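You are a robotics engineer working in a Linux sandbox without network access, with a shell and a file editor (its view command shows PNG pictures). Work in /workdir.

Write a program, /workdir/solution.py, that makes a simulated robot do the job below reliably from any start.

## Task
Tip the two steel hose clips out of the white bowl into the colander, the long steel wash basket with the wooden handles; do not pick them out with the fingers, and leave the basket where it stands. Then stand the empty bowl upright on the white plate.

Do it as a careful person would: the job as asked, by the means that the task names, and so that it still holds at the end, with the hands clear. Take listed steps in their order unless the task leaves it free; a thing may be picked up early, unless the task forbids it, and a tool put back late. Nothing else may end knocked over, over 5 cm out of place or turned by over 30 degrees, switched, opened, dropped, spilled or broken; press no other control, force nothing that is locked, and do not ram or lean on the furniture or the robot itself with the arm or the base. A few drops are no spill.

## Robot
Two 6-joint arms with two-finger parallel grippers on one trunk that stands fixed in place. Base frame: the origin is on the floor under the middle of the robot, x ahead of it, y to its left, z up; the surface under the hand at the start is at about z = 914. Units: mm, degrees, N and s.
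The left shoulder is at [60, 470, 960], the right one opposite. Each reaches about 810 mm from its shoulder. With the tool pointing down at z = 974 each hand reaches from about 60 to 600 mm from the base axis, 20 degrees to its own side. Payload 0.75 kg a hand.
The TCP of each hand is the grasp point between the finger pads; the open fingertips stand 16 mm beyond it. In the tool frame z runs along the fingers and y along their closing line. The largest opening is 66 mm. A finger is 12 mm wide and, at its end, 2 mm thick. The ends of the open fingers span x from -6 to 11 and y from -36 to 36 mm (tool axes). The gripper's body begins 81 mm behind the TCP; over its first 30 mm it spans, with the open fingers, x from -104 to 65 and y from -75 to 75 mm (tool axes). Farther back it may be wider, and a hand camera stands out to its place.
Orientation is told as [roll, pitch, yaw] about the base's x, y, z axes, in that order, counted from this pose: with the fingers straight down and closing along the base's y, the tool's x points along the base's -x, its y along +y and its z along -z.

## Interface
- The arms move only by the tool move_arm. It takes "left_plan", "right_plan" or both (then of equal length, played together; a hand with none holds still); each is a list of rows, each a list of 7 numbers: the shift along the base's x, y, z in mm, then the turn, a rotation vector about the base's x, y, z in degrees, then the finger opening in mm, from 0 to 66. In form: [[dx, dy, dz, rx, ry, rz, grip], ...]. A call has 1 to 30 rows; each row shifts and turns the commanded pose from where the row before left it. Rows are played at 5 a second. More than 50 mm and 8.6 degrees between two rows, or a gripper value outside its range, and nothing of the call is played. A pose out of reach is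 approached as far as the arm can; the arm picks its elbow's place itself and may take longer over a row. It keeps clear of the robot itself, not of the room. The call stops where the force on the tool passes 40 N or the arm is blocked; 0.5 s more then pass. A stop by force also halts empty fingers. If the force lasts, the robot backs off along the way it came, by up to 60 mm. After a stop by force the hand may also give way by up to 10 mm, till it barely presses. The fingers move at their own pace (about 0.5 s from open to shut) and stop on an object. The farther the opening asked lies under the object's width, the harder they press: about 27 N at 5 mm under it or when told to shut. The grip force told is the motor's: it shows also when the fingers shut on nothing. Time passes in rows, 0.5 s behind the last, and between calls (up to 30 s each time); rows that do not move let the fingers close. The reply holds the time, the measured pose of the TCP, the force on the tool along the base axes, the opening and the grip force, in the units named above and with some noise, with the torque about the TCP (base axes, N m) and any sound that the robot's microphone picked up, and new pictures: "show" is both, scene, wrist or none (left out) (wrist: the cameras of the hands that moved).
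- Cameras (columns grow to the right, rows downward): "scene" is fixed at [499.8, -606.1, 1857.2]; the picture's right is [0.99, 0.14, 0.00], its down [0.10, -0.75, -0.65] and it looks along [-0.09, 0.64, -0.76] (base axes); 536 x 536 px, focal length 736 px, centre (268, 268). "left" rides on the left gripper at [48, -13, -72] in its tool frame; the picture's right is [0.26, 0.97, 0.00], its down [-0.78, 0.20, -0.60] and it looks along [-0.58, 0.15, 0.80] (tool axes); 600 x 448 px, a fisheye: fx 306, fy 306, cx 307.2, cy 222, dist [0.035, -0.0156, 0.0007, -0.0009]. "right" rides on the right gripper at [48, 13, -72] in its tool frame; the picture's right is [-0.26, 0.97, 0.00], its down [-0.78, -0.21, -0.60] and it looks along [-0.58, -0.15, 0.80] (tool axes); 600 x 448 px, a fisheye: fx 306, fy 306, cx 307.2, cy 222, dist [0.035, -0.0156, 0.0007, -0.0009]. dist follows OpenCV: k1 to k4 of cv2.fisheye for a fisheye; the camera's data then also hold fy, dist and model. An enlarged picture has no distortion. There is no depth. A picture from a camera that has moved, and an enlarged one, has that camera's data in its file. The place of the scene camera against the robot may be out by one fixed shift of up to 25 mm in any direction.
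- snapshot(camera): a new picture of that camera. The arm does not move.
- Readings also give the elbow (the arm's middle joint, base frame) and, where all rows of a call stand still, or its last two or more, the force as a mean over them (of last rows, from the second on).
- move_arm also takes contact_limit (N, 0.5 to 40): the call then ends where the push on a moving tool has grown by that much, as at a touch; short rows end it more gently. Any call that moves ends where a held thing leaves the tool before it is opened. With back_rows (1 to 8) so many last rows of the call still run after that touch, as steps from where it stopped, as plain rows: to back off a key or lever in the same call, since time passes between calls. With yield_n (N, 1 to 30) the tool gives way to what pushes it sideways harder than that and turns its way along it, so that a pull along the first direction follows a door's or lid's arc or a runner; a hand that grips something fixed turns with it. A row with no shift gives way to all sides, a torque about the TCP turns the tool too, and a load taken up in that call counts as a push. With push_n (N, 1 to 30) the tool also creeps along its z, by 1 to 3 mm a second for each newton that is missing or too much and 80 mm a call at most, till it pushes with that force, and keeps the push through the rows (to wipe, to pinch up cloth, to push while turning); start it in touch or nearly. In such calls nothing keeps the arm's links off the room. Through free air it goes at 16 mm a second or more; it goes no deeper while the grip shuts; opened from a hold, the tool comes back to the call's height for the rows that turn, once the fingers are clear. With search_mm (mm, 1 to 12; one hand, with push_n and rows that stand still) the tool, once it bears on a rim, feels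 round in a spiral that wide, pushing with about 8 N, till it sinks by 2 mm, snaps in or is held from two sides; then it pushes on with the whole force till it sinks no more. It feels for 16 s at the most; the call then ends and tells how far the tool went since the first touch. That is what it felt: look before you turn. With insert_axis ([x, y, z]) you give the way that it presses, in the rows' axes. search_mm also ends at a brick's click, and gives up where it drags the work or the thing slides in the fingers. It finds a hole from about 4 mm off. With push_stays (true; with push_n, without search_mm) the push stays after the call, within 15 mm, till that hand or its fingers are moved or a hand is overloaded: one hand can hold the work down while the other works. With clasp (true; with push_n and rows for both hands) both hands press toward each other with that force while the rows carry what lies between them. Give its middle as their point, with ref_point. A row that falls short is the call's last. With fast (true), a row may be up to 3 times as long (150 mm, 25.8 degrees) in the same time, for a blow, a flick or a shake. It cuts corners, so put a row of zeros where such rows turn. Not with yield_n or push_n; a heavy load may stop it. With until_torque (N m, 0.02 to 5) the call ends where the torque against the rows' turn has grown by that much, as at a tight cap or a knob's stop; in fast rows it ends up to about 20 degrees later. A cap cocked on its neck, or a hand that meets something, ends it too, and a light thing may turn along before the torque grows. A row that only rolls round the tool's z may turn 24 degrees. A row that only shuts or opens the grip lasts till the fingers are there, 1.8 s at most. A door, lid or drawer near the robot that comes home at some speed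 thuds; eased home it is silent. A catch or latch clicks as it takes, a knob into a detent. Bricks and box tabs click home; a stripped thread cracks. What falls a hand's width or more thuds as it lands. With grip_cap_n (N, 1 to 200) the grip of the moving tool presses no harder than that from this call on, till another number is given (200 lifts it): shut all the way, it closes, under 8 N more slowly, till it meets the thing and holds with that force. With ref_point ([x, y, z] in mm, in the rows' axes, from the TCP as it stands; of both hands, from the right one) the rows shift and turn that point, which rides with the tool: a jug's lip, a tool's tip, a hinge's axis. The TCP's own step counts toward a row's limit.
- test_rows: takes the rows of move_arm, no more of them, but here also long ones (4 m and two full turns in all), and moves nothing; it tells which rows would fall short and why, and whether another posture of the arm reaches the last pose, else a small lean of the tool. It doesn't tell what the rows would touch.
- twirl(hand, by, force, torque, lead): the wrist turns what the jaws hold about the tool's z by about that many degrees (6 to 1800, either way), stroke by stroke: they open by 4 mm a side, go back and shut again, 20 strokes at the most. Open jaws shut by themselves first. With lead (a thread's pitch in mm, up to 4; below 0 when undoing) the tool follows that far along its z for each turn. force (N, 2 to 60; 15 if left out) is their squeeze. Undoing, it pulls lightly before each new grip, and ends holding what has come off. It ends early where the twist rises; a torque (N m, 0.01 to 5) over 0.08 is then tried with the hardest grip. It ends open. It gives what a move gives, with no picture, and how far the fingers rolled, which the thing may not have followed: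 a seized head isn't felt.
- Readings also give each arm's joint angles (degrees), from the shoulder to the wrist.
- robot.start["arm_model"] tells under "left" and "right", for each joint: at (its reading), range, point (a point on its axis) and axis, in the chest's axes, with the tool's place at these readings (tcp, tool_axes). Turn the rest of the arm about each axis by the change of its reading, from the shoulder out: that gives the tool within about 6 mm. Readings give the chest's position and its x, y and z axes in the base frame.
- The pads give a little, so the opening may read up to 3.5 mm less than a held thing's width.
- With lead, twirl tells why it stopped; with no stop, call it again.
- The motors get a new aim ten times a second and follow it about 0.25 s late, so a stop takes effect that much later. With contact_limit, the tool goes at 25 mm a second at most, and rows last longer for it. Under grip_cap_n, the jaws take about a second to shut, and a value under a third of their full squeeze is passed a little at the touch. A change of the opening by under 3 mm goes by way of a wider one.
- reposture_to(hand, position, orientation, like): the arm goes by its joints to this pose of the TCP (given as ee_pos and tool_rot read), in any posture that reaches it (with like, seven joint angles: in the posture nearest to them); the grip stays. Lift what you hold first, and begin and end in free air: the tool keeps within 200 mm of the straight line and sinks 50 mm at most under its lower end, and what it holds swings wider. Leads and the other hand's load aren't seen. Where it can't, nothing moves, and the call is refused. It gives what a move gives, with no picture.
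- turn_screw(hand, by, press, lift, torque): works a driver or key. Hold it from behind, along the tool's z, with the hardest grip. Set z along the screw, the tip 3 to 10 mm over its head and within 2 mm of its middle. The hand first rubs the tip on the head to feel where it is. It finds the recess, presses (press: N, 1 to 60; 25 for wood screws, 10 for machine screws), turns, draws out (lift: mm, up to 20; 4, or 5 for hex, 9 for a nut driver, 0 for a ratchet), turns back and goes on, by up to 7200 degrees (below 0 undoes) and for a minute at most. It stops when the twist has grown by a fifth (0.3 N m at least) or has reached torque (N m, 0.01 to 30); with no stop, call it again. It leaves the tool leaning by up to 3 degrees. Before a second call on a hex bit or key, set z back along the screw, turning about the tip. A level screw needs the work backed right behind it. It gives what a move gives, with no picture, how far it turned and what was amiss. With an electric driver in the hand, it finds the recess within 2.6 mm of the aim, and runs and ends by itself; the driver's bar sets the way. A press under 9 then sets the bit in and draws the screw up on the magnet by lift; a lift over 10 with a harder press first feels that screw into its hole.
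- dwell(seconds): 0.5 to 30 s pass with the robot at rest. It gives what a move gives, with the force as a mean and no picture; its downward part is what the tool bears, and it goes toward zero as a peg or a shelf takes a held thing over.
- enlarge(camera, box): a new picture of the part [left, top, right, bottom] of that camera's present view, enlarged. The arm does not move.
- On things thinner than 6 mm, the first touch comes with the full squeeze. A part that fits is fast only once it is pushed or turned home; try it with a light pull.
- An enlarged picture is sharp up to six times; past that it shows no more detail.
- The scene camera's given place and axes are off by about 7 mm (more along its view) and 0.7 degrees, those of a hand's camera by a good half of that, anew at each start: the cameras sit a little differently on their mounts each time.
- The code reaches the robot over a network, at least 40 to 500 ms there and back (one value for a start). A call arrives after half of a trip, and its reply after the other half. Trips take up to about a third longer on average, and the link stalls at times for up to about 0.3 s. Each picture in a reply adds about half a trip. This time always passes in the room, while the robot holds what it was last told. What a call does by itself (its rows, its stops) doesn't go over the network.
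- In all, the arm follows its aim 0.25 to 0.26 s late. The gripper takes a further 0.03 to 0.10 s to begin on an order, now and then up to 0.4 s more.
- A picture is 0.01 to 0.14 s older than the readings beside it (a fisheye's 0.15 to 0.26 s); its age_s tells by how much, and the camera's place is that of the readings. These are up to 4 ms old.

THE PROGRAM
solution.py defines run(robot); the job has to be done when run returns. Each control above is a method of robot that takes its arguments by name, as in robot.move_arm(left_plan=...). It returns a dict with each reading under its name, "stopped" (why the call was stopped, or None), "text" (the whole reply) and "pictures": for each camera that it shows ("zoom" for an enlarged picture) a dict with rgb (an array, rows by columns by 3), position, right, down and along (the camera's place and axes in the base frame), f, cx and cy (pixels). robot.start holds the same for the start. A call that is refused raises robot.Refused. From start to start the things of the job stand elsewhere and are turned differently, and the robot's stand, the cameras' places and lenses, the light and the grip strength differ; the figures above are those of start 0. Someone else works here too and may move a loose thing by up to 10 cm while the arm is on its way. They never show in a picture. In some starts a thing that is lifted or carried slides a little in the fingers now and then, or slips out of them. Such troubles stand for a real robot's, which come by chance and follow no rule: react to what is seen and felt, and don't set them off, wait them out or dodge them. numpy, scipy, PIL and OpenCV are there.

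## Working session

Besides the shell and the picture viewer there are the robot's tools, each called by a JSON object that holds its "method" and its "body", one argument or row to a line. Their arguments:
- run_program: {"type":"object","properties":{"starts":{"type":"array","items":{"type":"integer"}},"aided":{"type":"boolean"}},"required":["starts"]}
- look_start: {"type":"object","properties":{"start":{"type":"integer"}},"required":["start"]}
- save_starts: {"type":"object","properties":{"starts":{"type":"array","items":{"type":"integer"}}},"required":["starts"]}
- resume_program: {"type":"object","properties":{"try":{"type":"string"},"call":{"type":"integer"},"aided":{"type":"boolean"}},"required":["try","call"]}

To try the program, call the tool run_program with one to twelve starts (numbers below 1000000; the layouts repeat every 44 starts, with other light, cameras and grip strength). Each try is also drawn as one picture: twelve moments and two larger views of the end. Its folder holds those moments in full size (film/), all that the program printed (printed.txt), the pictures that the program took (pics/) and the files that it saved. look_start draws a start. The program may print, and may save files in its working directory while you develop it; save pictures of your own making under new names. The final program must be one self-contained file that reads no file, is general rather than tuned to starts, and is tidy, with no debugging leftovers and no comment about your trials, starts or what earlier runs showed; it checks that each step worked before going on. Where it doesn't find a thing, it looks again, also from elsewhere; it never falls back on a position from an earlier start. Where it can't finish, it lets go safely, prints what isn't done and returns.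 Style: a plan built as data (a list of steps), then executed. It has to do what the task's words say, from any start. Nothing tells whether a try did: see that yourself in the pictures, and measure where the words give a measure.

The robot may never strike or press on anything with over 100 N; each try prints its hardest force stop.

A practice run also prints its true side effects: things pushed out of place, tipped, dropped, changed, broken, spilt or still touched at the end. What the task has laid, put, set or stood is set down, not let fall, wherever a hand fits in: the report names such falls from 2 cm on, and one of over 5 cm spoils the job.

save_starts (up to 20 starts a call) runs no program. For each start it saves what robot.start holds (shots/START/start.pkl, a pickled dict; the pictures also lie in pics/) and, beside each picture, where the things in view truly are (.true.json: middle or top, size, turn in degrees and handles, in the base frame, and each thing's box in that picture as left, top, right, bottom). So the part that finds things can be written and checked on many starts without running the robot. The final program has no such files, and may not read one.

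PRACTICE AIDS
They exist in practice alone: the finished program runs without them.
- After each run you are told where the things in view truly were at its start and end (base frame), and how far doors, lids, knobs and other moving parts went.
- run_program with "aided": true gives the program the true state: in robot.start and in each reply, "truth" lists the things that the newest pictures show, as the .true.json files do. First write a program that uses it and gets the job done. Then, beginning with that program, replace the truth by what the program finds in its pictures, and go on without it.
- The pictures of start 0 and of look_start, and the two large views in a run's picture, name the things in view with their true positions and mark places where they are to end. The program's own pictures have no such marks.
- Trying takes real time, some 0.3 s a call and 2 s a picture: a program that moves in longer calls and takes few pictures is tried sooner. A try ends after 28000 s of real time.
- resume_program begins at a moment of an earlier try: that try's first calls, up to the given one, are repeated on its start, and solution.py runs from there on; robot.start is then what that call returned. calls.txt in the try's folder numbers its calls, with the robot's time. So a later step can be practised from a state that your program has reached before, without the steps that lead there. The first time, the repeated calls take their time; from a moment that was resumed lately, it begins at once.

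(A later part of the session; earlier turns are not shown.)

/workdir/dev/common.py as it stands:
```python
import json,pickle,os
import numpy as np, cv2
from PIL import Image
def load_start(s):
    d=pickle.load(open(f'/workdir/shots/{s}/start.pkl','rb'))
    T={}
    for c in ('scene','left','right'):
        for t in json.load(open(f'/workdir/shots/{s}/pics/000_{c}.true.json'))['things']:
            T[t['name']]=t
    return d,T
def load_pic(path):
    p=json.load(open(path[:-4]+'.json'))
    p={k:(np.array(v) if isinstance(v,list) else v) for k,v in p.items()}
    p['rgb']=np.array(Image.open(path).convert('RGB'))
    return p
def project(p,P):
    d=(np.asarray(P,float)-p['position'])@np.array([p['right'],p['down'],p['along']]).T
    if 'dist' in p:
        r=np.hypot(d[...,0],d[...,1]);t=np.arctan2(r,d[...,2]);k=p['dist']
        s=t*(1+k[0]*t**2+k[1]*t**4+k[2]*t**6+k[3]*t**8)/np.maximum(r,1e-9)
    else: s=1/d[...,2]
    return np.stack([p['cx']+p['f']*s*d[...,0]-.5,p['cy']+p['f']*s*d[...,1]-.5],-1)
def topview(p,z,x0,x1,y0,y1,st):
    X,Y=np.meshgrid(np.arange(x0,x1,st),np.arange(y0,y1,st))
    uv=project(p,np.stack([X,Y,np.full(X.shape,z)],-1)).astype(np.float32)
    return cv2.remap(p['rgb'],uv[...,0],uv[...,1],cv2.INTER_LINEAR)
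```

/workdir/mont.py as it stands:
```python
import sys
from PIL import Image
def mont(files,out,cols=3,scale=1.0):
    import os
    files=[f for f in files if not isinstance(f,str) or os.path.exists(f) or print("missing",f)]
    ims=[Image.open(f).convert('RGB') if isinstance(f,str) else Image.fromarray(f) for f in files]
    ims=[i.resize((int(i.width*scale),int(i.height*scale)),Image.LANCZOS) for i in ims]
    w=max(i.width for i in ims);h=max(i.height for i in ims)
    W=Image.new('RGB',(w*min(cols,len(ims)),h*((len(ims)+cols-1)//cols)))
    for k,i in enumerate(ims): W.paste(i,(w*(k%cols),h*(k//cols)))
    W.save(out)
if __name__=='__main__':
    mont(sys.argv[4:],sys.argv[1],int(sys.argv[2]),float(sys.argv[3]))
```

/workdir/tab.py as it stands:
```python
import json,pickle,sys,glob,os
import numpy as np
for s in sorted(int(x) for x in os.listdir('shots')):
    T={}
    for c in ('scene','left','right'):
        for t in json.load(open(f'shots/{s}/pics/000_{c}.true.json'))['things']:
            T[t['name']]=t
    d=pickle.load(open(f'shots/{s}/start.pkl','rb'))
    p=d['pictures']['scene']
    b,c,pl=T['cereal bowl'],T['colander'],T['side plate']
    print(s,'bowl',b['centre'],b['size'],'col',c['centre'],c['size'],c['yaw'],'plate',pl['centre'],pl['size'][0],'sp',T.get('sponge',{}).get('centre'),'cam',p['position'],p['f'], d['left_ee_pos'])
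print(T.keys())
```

{"method": "save_starts", "body": {
  "starts": [88,89,90,91,92,93,94,95,96,97,98,99,100,101,102,103,104,105,106,107]
}}

```text
shots/88: start.pkl, pics/000_scene.true.json, pics/000_right.true.json, pics/000_left.true.json
shots/89: start.pkl, pics/000_scene.true.json, pics/000_right.true.json, pics/000_left.true.json
shots/90: start.pkl, pics/000_scene.true.json, pics/000_right.true.json, pics/000_left.true.json
shots/91: start.pkl, pics/000_scene.true.json, pics/000_right.true.json, pics/000_left.true.json
shots/92: start.pkl, pics/000_scene.true.json, pics/000_right.true.json, pics/000_left.true.json
shots/93: start.pkl, pics/000_scene.true.json, pics/000_right.true.json, pics/000_left.true.json
shots/94: start.pkl, pics/000_scene.true.json, pics/000_right.true.json, pics/000_left.true.json
shots/95: start.pkl, pics/000_scene.true.json, pics/000_right.true.json, pics/000_left.true.json
shots/96: start.pkl, pics/000_scene.true.json, pics/000_right.true.json, pics/000_left.true.json
shots/97: start.pkl, pics/000_scene.true.json, pics/000_right.true.json, pics/000_left.true.json
shots/98: start.pkl, pics/000_scene.true.json, pics/000_right.true.json, pics/000_left.true.json
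shots/99: start.pkl, pics/000_scene.true.json, pics/000_right.true.json, pics/000_left.true.json
shots/100: start.pkl, pics/000_scene.true.json, pics/000_right.true.json, pics/000_left.true.json
shots/101: start.pkl, pics/000_scene.true.json, pics/000_right.true.json, pics/000_left.true.json
shots/102: start.pkl, pics/000_scene.true.json, pics/000_right.true.json, pics/000_left.true.json
shots/103: start.pkl, pics/000_scene.true.json, pics/000_right.true.json, pics/000_left.true.json
shots/104: start.pkl, pics/000_scene.true.json, pics/000_right.true.json, pics/000_left.true.json
shots/105: start.pkl, pics/000_scene.true.json, pics/000_right.true.json, pics/000_left.true.json
shots/106: start.pkl, pics/000_scene.true.json, pics/000_right.true.json, pics/000_left.true.json
shots/107: start.pkl, pics/000_scene.true.json, pics/000_right.true.json, pics/000_left.true.json
```

```bash
cd /workdir; python3 tab.py | sed 's/\[150.0, 148.0, 68.0\]//; s/\[438.0, 179.0, 99.0\]//; s/\.0\b//g; s/ sp .* cam/ cam/; s/\[300.*//' | grep -E "^(0|44|88|1|45|89|2|46|90|8|52|96) "
```

```text
0 bowl [520, 100, 948]  col [478, -89, 963]  178 plate [414, 357, 924] 200 cam [ 499.8 -606.1 1857.2] 736.3 
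1 bowl [620, 0, 948]  col [594, -239, 963]  -163 plate [531, 274, 924] 200 cam [ 121.4 -553.3 1803.3] 477.2 
2 bowl [520, 100, 948]  col [520, -80, 963]  0 plate [383, 347, 924] 200 cam [ 530.3  792.2 1605.3] 517.6 
8 bowl [470, 200, 948]  col [445, -61, 963]  -179 plate [344, 505, 924] 200 cam [ -33.6  581.  1911.2] 503.2 
44 bowl [520, 100, 948]  col [478, -89, 963]  178 plate [414, 357, 924] 200 cam [ 225.1 -528.  1891.5] 675.9 
45 bowl [620, 0, 948]  col [594, -239, 963]  -163 plate [531, 274, 924] 200 cam [ 702.7 -796.5 1659.1] 582.2 
46 bowl [520, 100, 948]  col [520, -80, 963]  0 plate [383, 347, 924] 200 cam [ 223.2 -700.7 1703.2] 624.6 
52 bowl [470, 200, 948]  col [445, -61, 963]  -179 plate [344, 505, 924] 200 cam [ 429.6  872.  1753.2] 483.1 [299.6, 469.9, 1158]
88 bowl [520, 100, 948]  col [478, -89, 963]  178 plate [414, 357, 924] 200 cam [ 112.3 -516.2 1858. ] 549.2 [299.9, 469.5, 1158.3]
89 bowl [620, 0, 948]  col [594, -239, 963]  -163 plate [531, 274, 924] 200 cam [ 781.   633.8 1842.6] 491.4 
90 bowl [520, 100, 948]  col [520, -80, 963]  0 plate [383, 347, 924] 200 cam [ 668.2  648.2 1762.9] 556 
96 bowl [470, 200, 948]  col [445, -61, 963]  -179 plate [344, 505, 924] 200 cam [ 658.1 -696.  1782.4] 721.6 
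```

```bash
mkdir -p /workdir/src; cd /workdir/src; cat > 10_geometry.py <<'E'
"""Tip the hose clips from the bowl into the wash basket, then stand the bowl on the plate.

The things are found by fitting their outlines to edges in the pictures. From their places a list
of steps is planned and then carried out. Every step checks its own result; after a setback the
robot looks afresh and plans again. Lengths are in mm, angles in degrees, poses are 4 x 4 matrices,
and most geometric functions also take whole arrays of poses.
"""
from collections import namedtuple

import cv2
import numpy as np
from scipy.spatial.transform import Rotation

X, Y, Z = np.eye(3)
COUNTER = 914.0


class Setback(Exception):
    """A step did not work out; the job has to be planned again."""


# ---------------------------------------------------------------------------------------- poses

def pose(position=(0, 0, 0), axes=np.eye(3)):
    position = np.asarray(position, float)
    result = np.zeros(np.broadcast_shapes(position.shape[:-1], axes.shape[:-2]) + (4, 4))
    result[..., :3, :3], result[..., :3, 3], result[..., 3, 3] = axes, position, 1
    return result


def turn(axis, degrees=1.0):
    vectors = np.multiply.outer(np.radians(degrees), axis)
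    axes = Rotation.from_rotvec(vectors.reshape(-1, 3)).as_matrix()
    return pose(axes=axes.reshape(vectors.shape + (3,)))


def place(frame):
    return frame[..., :3, 3]


def carried(frame, points):
    """Points given in a frame, in that frame's parent."""
    return points @ np.swapaxes(frame[..., :3, :3], -1, -2) + place(frame)[..., None, :]


def change(start, end):
    """Shift and rotation vector that lead from one pose to another, as six numbers."""
    rotation = Rotation.from_matrix(end[:3, :3] @ start[:3, :3].T)
    return np.concatenate([place(end) - place(start), rotation.as_rotvec(degrees=True)])


def changed(frame, by):
    return pose(place(frame) + by[:3], turn(by[3:])[:3, :3] @ frame[:3, :3])


def slant(frame):
    """Angle between a frame's z and the vertical."""
    return np.degrees(np.arccos(np.clip(frame[..., 2, 2], -1, 1)))


def heading(frame):
    return np.degrees(np.arctan2(frame[1, 0] - frame[0, 1], frame[0, 0] + frame[1, 1]))


def apart(first, second):
    """Level distance between two poses."""
    return np.linalg.norm((place(first) - place(second))[..., :2], axis=-1)


# --------------------------------------------------------------------------------------- things

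# A thing's frame lies in the middle of its rim, `height` above its foot. Its outline consists of
# points with the direction of the edge at each; `inside` holds points on its white face, if any.
Thing = namedtuple("Thing", "name height points tangents inside")

BOWL_RADIUS, BOWL_HEIGHT = 74.5, 67.0
PLATE_RADIUS, PLATE_HEIGHT, PLATE_FLOOR = 99.0, 19.0, 6.0
BASKET_OUTSIDE, BASKET_INSIDE = np.array([219.0, 89.0]), np.array([183.0, 83.0])
BASKET_HEIGHT, HANDLE_RISE, HANDLE_WIDTH = 87.0, 12.0, 23.0


def ring(radius, z=0.0, count=120):
    angles = np.linspace(0, 2 * np.pi, count, endpoint=False)
    return np.stack([radius * np.cos(angles), radius * np.sin(angles), np.full(count, z)], -1)


def dish(name, radius, height, face):
    inside = np.stack([ring(r, z) for r, z in face])
    return Thing(name, height, ring(radius), np.cross(Z, ring(1)), inside)


def basket_outline():
    length, width = BASKET_OUTSIDE
    points, tangents = [], []
    for side in (-1, 1):
        for x in np.linspace(-180, 180, 36):
            points.append([x, side * (width + BASKET_INSIDE[1]) / 2, 0])
            tangents.append(X)
        for x, z in ((length, 8), (length - HANDLE_WIDTH, 8), (BASKET_INSIDE[0], 0)):
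            for y in np.linspace(-75, 75, 12):
                points.append([side * x, y, z])
                tangents.append(Y)
    return Thing("basket", BASKET_HEIGHT, np.array(points), np.array(tangents), None)


BOWL = dish("bowl", BOWL_RADIUS, BOWL_HEIGHT, face=((69, -7), (66, -16)))
PLATE = dish("plate", PLATE_RADIUS, PLATE_HEIGHT, face=((91, -2), (80, -6)))
BASKET = basket_outline()


# ------------------------------------------------------------------------------------- the arms

SIDE = {"left": 1, "right": -1}
UPPER_ARM, FOREARM, HAND_LENGTH = 305.8, 300.0, 199.7
FINGERS_DOWN = pose(axes=np.diag([-1.0, 1.0, -1.0]))

# stretch: from shoulder to wrist; roll, bend and spin: the three joints of the wrist.
Posture = namedtuple("Posture", "stretch roll bend spin elbow wrist")


def shoulder(hand):
    return np.array([60.0, 470.0 * SIDE[hand], 960.0])


def posture(hand, tool):
    """How the arm stands with its tool at a pose, elbow up; mirrored for the right arm."""
    def dot(a, b):
        return (a * b).sum(-1)

    x, y, z = (tool[..., :3, column] for column in range(3))
    wrist = place(tool) - HAND_LENGTH * z
    stretch = np.linalg.norm(wrist - shoulder(hand), axis=-1, keepdims=True)
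    outward = (wrist - shoulder(hand)) / stretch
    sideways = np.cross(Z, outward)
    sideways /= np.linalg.norm(sideways, axis=-1, keepdims=True)
    cosine = np.clip((UPPER_ARM**2 + stretch**2 - FOREARM**2) / (2 * UPPER_ARM * stretch), -1, 1)
    elbow = shoulder(hand) + UPPER_ARM * (
        cosine * outward + np.sqrt(1 - cosine**2) * np.cross(outward, sideways))
    forearm = (wrist - elbow) / np.linalg.norm(wrist - elbow, axis=-1, keepdims=True)
    hinge = np.cross(forearm, z)
    roll = SIDE[hand] * np.arctan2(dot(z, sideways), dot(hinge, sideways))
    bend = np.arccos(np.clip(dot(z, forearm), -1, 1))
    spin = SIDE[hand] * np.arctan2(dot(hinge, x), dot(hinge, y))
    return Posture(stretch[..., 0], *np.degrees([roll, bend, spin]), elbow, wrist)


def finger_balls(opening):
    """The fingers as balls (x, y, z, radius) in the tool frame."""
    finger = [(1, 2, 11, 7), (0, 3, 2, 10), (7, 6, -9, 9), (-7, 6, -9, 9), (11, 8, -20, 10),
              (-11, 8, -20, 10), (15, 11, -31, 12), (-15, 11, -31, 12), (17, 13, -43, 14),
              (-17, 13, -43, 14)]
    return np.array([(x, side * (opening / 2 + y), z, radius)
                     for x, y, z, radius in finger for side in (-1, 1)], float)


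# The rest of the hand as balls: finger rail, motor, wrist and the camera housing on its bracket.
HAND_BALLS = np.array([(0, y, -80, 26) for y in (-56, -28, 0, 28, 56)]
                      + [(0, 0, z, 32) for z in (-115, -145, -175, -205)]
                      + [(-55, 0, -125, 18), (-93, -8, -118, 26), (-93, 8, -118, 26)], float)


def balls_at(frame, balls):
    return np.column_stack([carried(frame, balls[:, :3]), balls[:, 3]])


def arm_balls(hand, tool, opening):
    """The whole arm as balls in the base frame."""
    stance = posture(hand, tool)
    links = np.vstack([np.linspace(shoulder(hand), stance.elbow, 9),
                       np.linspace(stance.elbow, stance.wrist, 9)])
    return np.vstack([balls_at(tool, finger_balls(opening)), balls_at(tool, HAND_BALLS),
                      np.column_stack([links, np.full(len(links), 34.0)])])


E
cat > 20_vision.py <<'E'
# --------------------------------------------------------------------------------------- vision

# support: the share of the visible outline that lies on an edge; share: the share that is visible.
Sighting = namedtuple("Sighting", "pose support share")


class View:
    """A picture with its camera, and the balls (the robot, what it holds) that hide part of it."""

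    def __init__(self, picture, blockers, correction=0.0):
        self.picture, self.blockers = picture, blockers
        self.eye = np.asarray(picture["position"], float) + correction
        self.axes = np.array([picture["right"], picture["down"], picture["along"]], float)
        self.rgb = cv2.GaussianBlur(np.asarray(picture["rgb"], np.float32), (0, 0), 0.8)

    def pixels(self, points):
        local = (points - self.eye) @ self.axes.T
        if self.picture.get("model") == "fisheye":
            off_axis = np.maximum(np.hypot(local[..., 0], local[..., 1]), 1e-6)
            angle = np.minimum(np.arctan2(off_axis, local[..., 2]), 1.5)
            scale = angle * np.polyval([*self.picture["dist"][::-1], 1], angle**2) / off_axis
        else:
            scale = 1 / np.maximum(local[..., 2], 1.0)
        centre = np.array([self.picture["cx"], self.picture["cy"]]) - 0.5
        return centre + self.picture["f"] * scale[..., None] * local[..., :2]

    def colours(self, pixels):
        grid = pixels.reshape(len(pixels), -1, 2).astype(np.float32)
        found = cv2.remap(self.rgb, grid, None, cv2.INTER_LINEAR, borderMode=cv2.BORDER_REPLICATE)
        return found.reshape(pixels.shape[:-1] + (3,))

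    def covers(self, points):
        pixels = self.pixels(points)
        return ((pixels > 3) & (pixels < np.array(self.rgb.shape[1::-1]) - 4)).all(-1)

    def shows(self, points, margin=0.0):
        rays = points - self.eye
        lengths = np.linalg.norm(rays, axis=-1, keepdims=True)
        balls = self.blockers[:, :3] - self.eye
        along = (rays / lengths) @ balls.T
        hit = (balls**2).sum(-1) - along**2 < (self.blockers[:, 3] + margin)**2
        return self.covers(points) & ~(hit & (along > 0) & (along < lengths)).any(-1)


def edges_across(view, pixels, normals, span):
    """Strength (0 to 1) of edges that run with an outline, per point and pixel of offset."""
    offsets = np.arange(-span - 2, span + 3)[:, None, None] * normals[:, None, None]
    beside = np.arange(-3, 4)[:, None] * (normals[:, ::-1] * [1, -1])[:, None, None]
    strips = view.colours(pixels[:, None, None] + offsets + beside)
    across = (np.gradient(strips, axis=1).mean(2)**2).mean(-1)[:, 1:-1]
    along = (np.gradient(strips, axis=2)**2).mean((2, 3))[:, 1:-1]
    contrast = np.sqrt(np.maximum(across - 5 * along, 0))[:, 1:-1]
    crest = (across[:, 1:-1] >= across[:, :-2]) & (across[:, 1:-1] > across[:, 2:])
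    return (crest * (contrast > 1.5) * contrast / (contrast + 10)).astype(np.float32)


def outline_in(view, thing, frame):
    """Pixels of a thing's outline and the directions square to it."""
    pixels = view.pixels(carried(frame, thing.points))
    runs = view.pixels(carried(frame, thing.points + thing.tangents)) - pixels
    return pixels, runs[:, ::-1] * [1, -1] / (np.linalg.norm(runs, axis=1, keepdims=True) + 1e-9)


def fit(view, thing, frame, doubt):
    """Lay a thing's outline on the picture's edges, starting from a pose that may be out by about
    `doubt` (three shifts, three turns). Random sets of edges propose poses; the best one wins."""
    random = np.random.default_rng(0)
    for narrowing, trials in ((1, 4000), (0.5, 1500), (0.25, 1000), (0.15, 1000)):
        shown = view.shows(carried(frame, thing.points))
        if shown.sum() < 15:
            return Sighting(frame, 0.0, shown.mean())
        pixels, normals = (part[shown] for part in outline_in(view, thing, frame))
        steps = np.diag(doubt)[np.nonzero(doubt)] * narrowing
        nudged = [view.pixels(carried(changed(frame, step / 20), thing.points[shown]))
                  for step in steps]
        slopes = 20 * ((np.array(nudged) - pixels) * normals).sum(-1).T
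        span = int(np.clip(1.5 * np.median(np.linalg.norm(slopes, axis=1)), 3, 80))
        edges = edges_across(view, pixels, normals, span)
        odds = edges.ravel().astype(float)**3 + 1e-12
        picks = random.choice(edges.size, (trials, len(steps)), p=odds / odds.sum())
        rows, offsets = slopes[picks // edges.shape[1]], picks % edges.shape[1] - span
        square = rows.swapaxes(1, 2) @ rows + 0.3 * np.eye(len(steps))
        moves = np.linalg.solve(square, rows.swapaxes(1, 2) @ offsets[..., None])[..., 0]
        moves[0] = 0
        gaps = np.subtract.outer(np.arange(-2 * span - 8, 2 * span + 9) / 2,
                                 np.arange(-span, span + 1))
        closeness = np.exp(-(gaps / (1.4 + span / 25))**2, dtype=np.float32)
        reward = (edges[:, None] * closeness).max(-1)
        reward[:, [0, -1]] = 0
        landed = np.clip(np.rint(2 * moves @ slopes.T) + 2 * span + 8, 0, len(gaps) - 1)
        scores = reward[np.arange(len(pixels)), landed.astype(int)].mean(1)
        frame = changed(frame, moves[np.argmax(scores - 0.002 * (moves**2).sum(1))] @ steps)
    shown = view.shows(carried(frame, thing.points))
    on_edge = edges_across(view, *outline_in(view, thing, frame), 2).any(1)
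    return Sighting(frame, (on_edge & shown).sum() / max(shown.sum(), 1), shown.mean())


def likely_poses(view, thing, centre, extent, count=4, cell=3.0):
    """Level poses, at the height of `centre` and within `extent` of it, at which the edges of the
    picture, as seen from above, run most like a thing's outline."""
    border = int(np.linalg.norm(thing.points, axis=1).max() * 1.15 / cell) + 4
    xs, ys = (cell * np.arange(-half, half + 1) for half in np.asarray(extent) // cell + border)
    plane = centre + np.stack([*np.meshgrid(xs, ys), np.zeros((len(ys), len(xs)))], -1)
    fine = cv2.resize(view.pixels(plane), None, fx=2, fy=2)
    dy, dx = np.gradient(cv2.pyrDown(view.colours(fine)), axis=(0, 1))
    weight = view.covers(plane) / ((dx**2 + dy**2).mean(-1) + 16)
    field = np.stack([(dx**2 - dy**2).mean(-1), (2 * dx * dy).mean(-1)], -1) * weight[..., None]
    field = cv2.GaussianBlur(field.astype(np.float32), (0, 0), 0.7)
    sight = (centre - view.eye) / (centre - view.eye)[2]
    best, best_yaw = -np.inf, 0
    for yaw in np.arange(-90, 90, 2.5) if thing is BASKET else [0]:
        points, (tx, ty, _) = carried(turn(Z, yaw), thing.points), carried(turn(Z, yaw), thing.tangents).T
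        for size in (0.97, 1, 1.03) if thing is BASKET else np.linspace(0.91, 1.09, 7):
            cells = np.rint((points - points[:, 2:] * sight) * size / cell).astype(int) + border
            stencil = np.zeros((2 * border + 1, 2 * border + 1, 2), np.float32)
            stencil[cells[:, 1], cells[:, 0]] = np.stack([ty**2 - tx**2, -2 * tx * ty], -1)
            match = cv2.matchTemplate(field, stencil, cv2.TM_CCORR)
            best, best_yaw = np.maximum(best, match), np.where(match > best, yaw, best_yaw)
    for _ in range(count):
        row, column = np.unravel_index(np.argmax(best), best.shape)
        yield pose(plane[row + border, column + border]) @ turn(Z, best_yaw[row, column])
        best[max(row - 8, 0):row + 9, max(column - 8, 0):column + 9] = -np.inf


def whiteness(view, thing, frame):
    points = carried(frame, thing.inside)
    shown = view.shows(points) & view.shows(np.roll(points, 2, 1))
    colours = view.colours(view.pixels(points))
    grey = colours.mean(-1) + 5
    grain = abs(grey - np.roll(grey, 2, 1)) / grey
    if not shown.any():
        return 0, 1, 1
    return (np.median(grey[shown]) / np.percentile(view.rgb.mean(-1), 70),
            np.median((np.ptp(colours, axis=-1) / grey)[shown]), np.median(grain[shown]))


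E
cd ..; cat > build.sh <<'E'
#!/bin/bash
cd /workdir; cat src/[0-9]*.py > dev/sol.py
E
chmod +x build.sh; ./build.sh; cd dev; cat > t4.py <<'E'
from common import *
import sol,time,sys
from sol import *
np.set_printoptions(precision=2,suppress=True,linewidth=200)
def blockers(d):
    return np.vstack([arm_balls(h,pose(d[h+'_ee_pos'],Rotation.from_euler('xyz',d[h+'_tool_rot'],degrees=True).as_matrix())@FINGERS_DOWN,d[h+'_opening']) for h in SIDE])
res={}
t0=time.time()
for s in sorted(int(x) for x in os.listdir('../shots')):
    d,T=load_start(s);v=View(d['pictures']['scene'],blockers(d))
    for th,n in ((BOWL,'cereal bowl'),(PLATE,'side plate'),(BASKET,'colander')):
        for k,f in enumerate(likely_poses(v,th,np.array([500,50,COUNTER+th.height]),(300,600))):
            g=fit(v,th,f,[15,15,25,0,0,2*(th is BASKET)])
            e=place(g.pose)-[*T[n]['centre'][:2],COUNTER+th.height]
            w=whiteness(v,th,g.pose) if th.inside is not None else (0,0,0)
            res.setdefault(n,[]).append([s,k,*e,g.support,g.share,*w])
print(time.time()-t0)
pickle.dump(res,open('/tmp/res.pkl','wb'))
for n,r in res.items():
    r=np.array(r);good=(np.hypot(r[:,2],r[:,3])<60)
    top=r[r[:,1]==0]
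    print(n,'top wrong',top[np.hypot(top[:,2],top[:,3])>=60])
    g=r[good&(r[:,1]==0)]
    print(' min',g.min(0)[2:],'\n max',g.max(0)[2:],'\n std',g.std(0)[2:])
    b=r[~good];print(b[np.argsort(-b[:,5])[:5]])
    b=r[good&(r[:,1]>0)];print('near',b[np.argsort(-b[:,5])[:3]])
a={n:np.array([x for x in r if x[1]==0])[:,2:5] for n,r in res.items()}
for n in ('side plate','colander'): dd=a[n]-a['cereal bowl'];print(n,np.median(dd,0),np.percentile(abs(dd-np.median(dd,0)),90,axis=0))
E
python3 t4.py
```

```text
194.69208216667175
cereal bowl top wrong []
 min [-28.54 -35.02 -42.5    0.87   0.73   0.93   0.02   0.01] 
 max [40.75 40.75 32.9   1.    1.    2.04  0.32  0.04] 
 std [14.4  17.33 16.16  0.02  0.05  0.3   0.06  0.01]
[[   2.      1.    -91.52  357.39  119.4     1.      1.      1.97    0.06    0.01]
 [   2.      2.    -91.32  357.81  119.87    1.      1.      1.96    0.06    0.01]
 [  19.      1.    313.38  -66.29 -110.29    1.      1.      0.82    0.21    0.04]
 [  90.      3.    -60.16  307.32  167.15    1.      1.      1.92    0.19    0.01]
 [  51.      3.     -8.18  346.85  132.89    1.      0.89    1.92    0.22    0.01]]
near [[  2.     3.    10.06 -14.74 -11.29   1.     1.     1.78   0.07   0.02]
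 [ 10.     2.    16.62 -11.89  16.38   1.     1.     1.76   0.15   0.02]
 [ 52.     3.     9.14 -12.     8.53   0.88   0.91   1.88   0.19   0.02]]
side plate top wrong []
 min [-28.9  -36.43 -11.27   0.82   0.53   1.37   0.01   0.  ] 
 max [30.01 34.64 37.25  1.    1.    2.35  0.28  0.02] 
 std [12.53 13.67 10.58  0.05  0.1   0.19  0.06  0.  ]
[[   8.      1.    302.98 -406.9  -192.      1.      1.      2.05    0.12    0.02]
 [  18.      1.     79.42 -415.97 -156.15    1.      1.      1.54    0.06    0.03]
 [  16.      2.    221.94 -258.9  -179.47    1.      1.      1.91    0.13    0.02]
 [  16.      1.    226.16 -259.08 -184.21    1.      1.      1.93    0.13    0.02]
 [ 107.      1.    262.56 -270.58 -209.12    1.      1.      1.67    0.22    0.02]]
near [[  2.     2.    12.21   0.57   0.82   1.     1.     1.95   0.07   0.01]
 [  1.     2.    31.03  -8.02  21.38   1.     1.     2.11   0.29   0.01]
 [  3.     3.    -3.69 -30.25  -8.26   1.     1.     1.85   0.16   0.01]]
colander top wrong []
 min [-29.71 -38.07 -29.37   0.68   0.81   0.     0.     0.  ] 
 max [36.81 43.02 39.09  0.94  1.    0.    0.    0.  ] 
 std [14.28 16.2  14.37  0.06  0.03  0.    0.    0.  ]
[[ 62.     3.   347.08 297.23 -54.08   0.89   0.58   0.     0.     0.  ]
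 [ 52.     1.   359.01 410.23 -36.58   0.89   0.61   0.     0.     0.  ]
 [ 52.     2.   332.92 435.17  36.     0.86   0.6    0.     0.     0.  ]
 [ 62.     2.   342.1  262.95 -37.78   0.85   0.61   0.     0.     0.  ]
 [  7.     2.     1.82  61.07  46.19   0.76   1.     0.     0.     0.  ]]
near [[ 95.     3.   -16.16  22.45 -27.45   0.94   1.     0.     0.     0.  ]
 [ 18.     1.    29.67  16.56  20.69   0.92   1.     0.     0.     0.  ]
 [101.     1.    -7.59  -0.13 -10.61   0.92   1.     0.     0.     0.  ]]
side plate [ 2.16 -1.81 17.55] [12.9  23.47 20.82]
colander [ 1.59 -0.01 14.92] [17.37 33.06 28.1 ]
```

```bash
cd /workdir/dev; cat >> common.py <<'E'
import sys; sys.path.insert(0,'/workdir')
from mont import mont
np.set_printoptions(precision=2,suppress=True,linewidth=200)
def draw(view,thing,frame,im=None,k=1,col=(0,255,0)):
    import sol
    if im is None: im=cv2.resize(np.array(view.picture['rgb']),None,fx=k,fy=k,interpolation=cv2.INTER_CUBIC)
    P=sol.carried(frame,thing.points)
    for uv,s in zip(view.pixels(P),view.shows(P)):
        if abs(uv).max()<5000: cv2.circle(im,tuple(int(x) for x in np.rint(((uv+.5)*k-.5)*16)),16,col if s else (255,0,0),-1,cv2.LINE_AA,4)
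    return im
def tool_of(d,h):
    import sol
    return sol.pose(d[h+'_ee_pos'],sol.Rotation.from_euler('xyz',d[h+'_tool_rot'],degrees=True).as_matrix())@sol.FINGERS_DOWN
def blockers(d):
    import sol
    return np.vstack([sol.arm_balls(h,tool_of(d,h),d[h+'_opening']) for h in sol.SIDE])
E
cat > t5.py <<'E'
from common import *
from sol import *
none=np.zeros((0,4));ims=[]
for k,th,c in((1,BOWL,(530,88)),(3,PLATE,(393,345))):
    v=View(load_pic(f'../runs/002_start2/pics/00{k}_zoom.png'),none)
    f=next(likely_poses(v,th,np.array([*c,COUNTER+th.height]),(60,60)))
    g=fit(v,th,f,[15,15,25,0,0,0]);print(place(g.pose),g[1:]);ims.append(draw(v,th,g.pose))
v=View(load_pic(f'../runs/002_start2/pics/002_zoom.png'),none);th=BASKET
f=next(likely_poses(v,th,np.array([520,-80,COUNTER+th.height]),(60,60)))
g=fit(v,th,f,[15,15,25,0,0,2]);print(place(g.pose),g[1:]);ims.append(draw(v,th,g.pose))
CAM=pose([48,-13,-72],np.array([[.256,.967,0],[-.78,.205,-.595],[-.575,.152,.803]]).T)
for f,op,c in(('003_start0/pics/001',66,(520,100)),('003_start0/pics/002',66,(520,100)),('003_start0/pics/003',50,(520,100))):
    p=load_pic(f'../runs/{f}_left.png');tool=pose(p['position'],np.array([p['right'],p['down'],p['along']]).T)@np.linalg.inv(CAM)
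    v=View(p,balls_at(tool,finger_balls(op)))
    f=next(likely_poses(v,BOWL,np.array([*c,981.]),(150,150))) if op==66 else pose([*c,981])
    g=fit(v,BOWL,f,[10,10,10,5,5,0]);print(place(f),place(g.pose),g.pose[:3,2],g[1:]);im=draw(v,BOWL,g.pose)
    U,V=np.meshgrid(np.arange(-1.1,1.1,.03),np.arange(-.8,.8,.03));t=np.hypot(U,V)+1e-9
    P=v.eye+300*np.stack([U/t*np.sin(t),V/t*np.sin(t),np.cos(t)],-1).reshape(-1,3)@v.axes
    for uv in v.pixels(P[v.covers(P)&~v.shows(P)]): cv2.circle(im,tuple(int(x) for x in uv),1,(0,128,255),-1)
    ims.append(im)
mont(ims,'/workdir/pics/m.png',3,1)
E
python3 t5.py
```

```text
[528.72  98.07 979.18] (np.float64(1.0), np.float64(1.0))
[395.03 346.92 933.22] (np.float64(1.0), np.float64(1.0))
[527.11 -78.83 995.97] (np.float64(0.8125), np.float64(1.0))
[517. 103. 981.] [518.36 101.04 978.78] [0.04 0.   1.  ] (np.float64(0.9702970297029703), np.float64(0.8416666666666667))
[517. 103. 981.] [521.08 101.89 977.14] [0.04 0.   1.  ] (np.float64(1.0), np.float64(0.7416666666666667))
[520. 100. 981.] [524.74 101.74 977.38] [0.04 0.   1.  ] (np.float64(0.984375), np.float64(0.5333333333333333))
```

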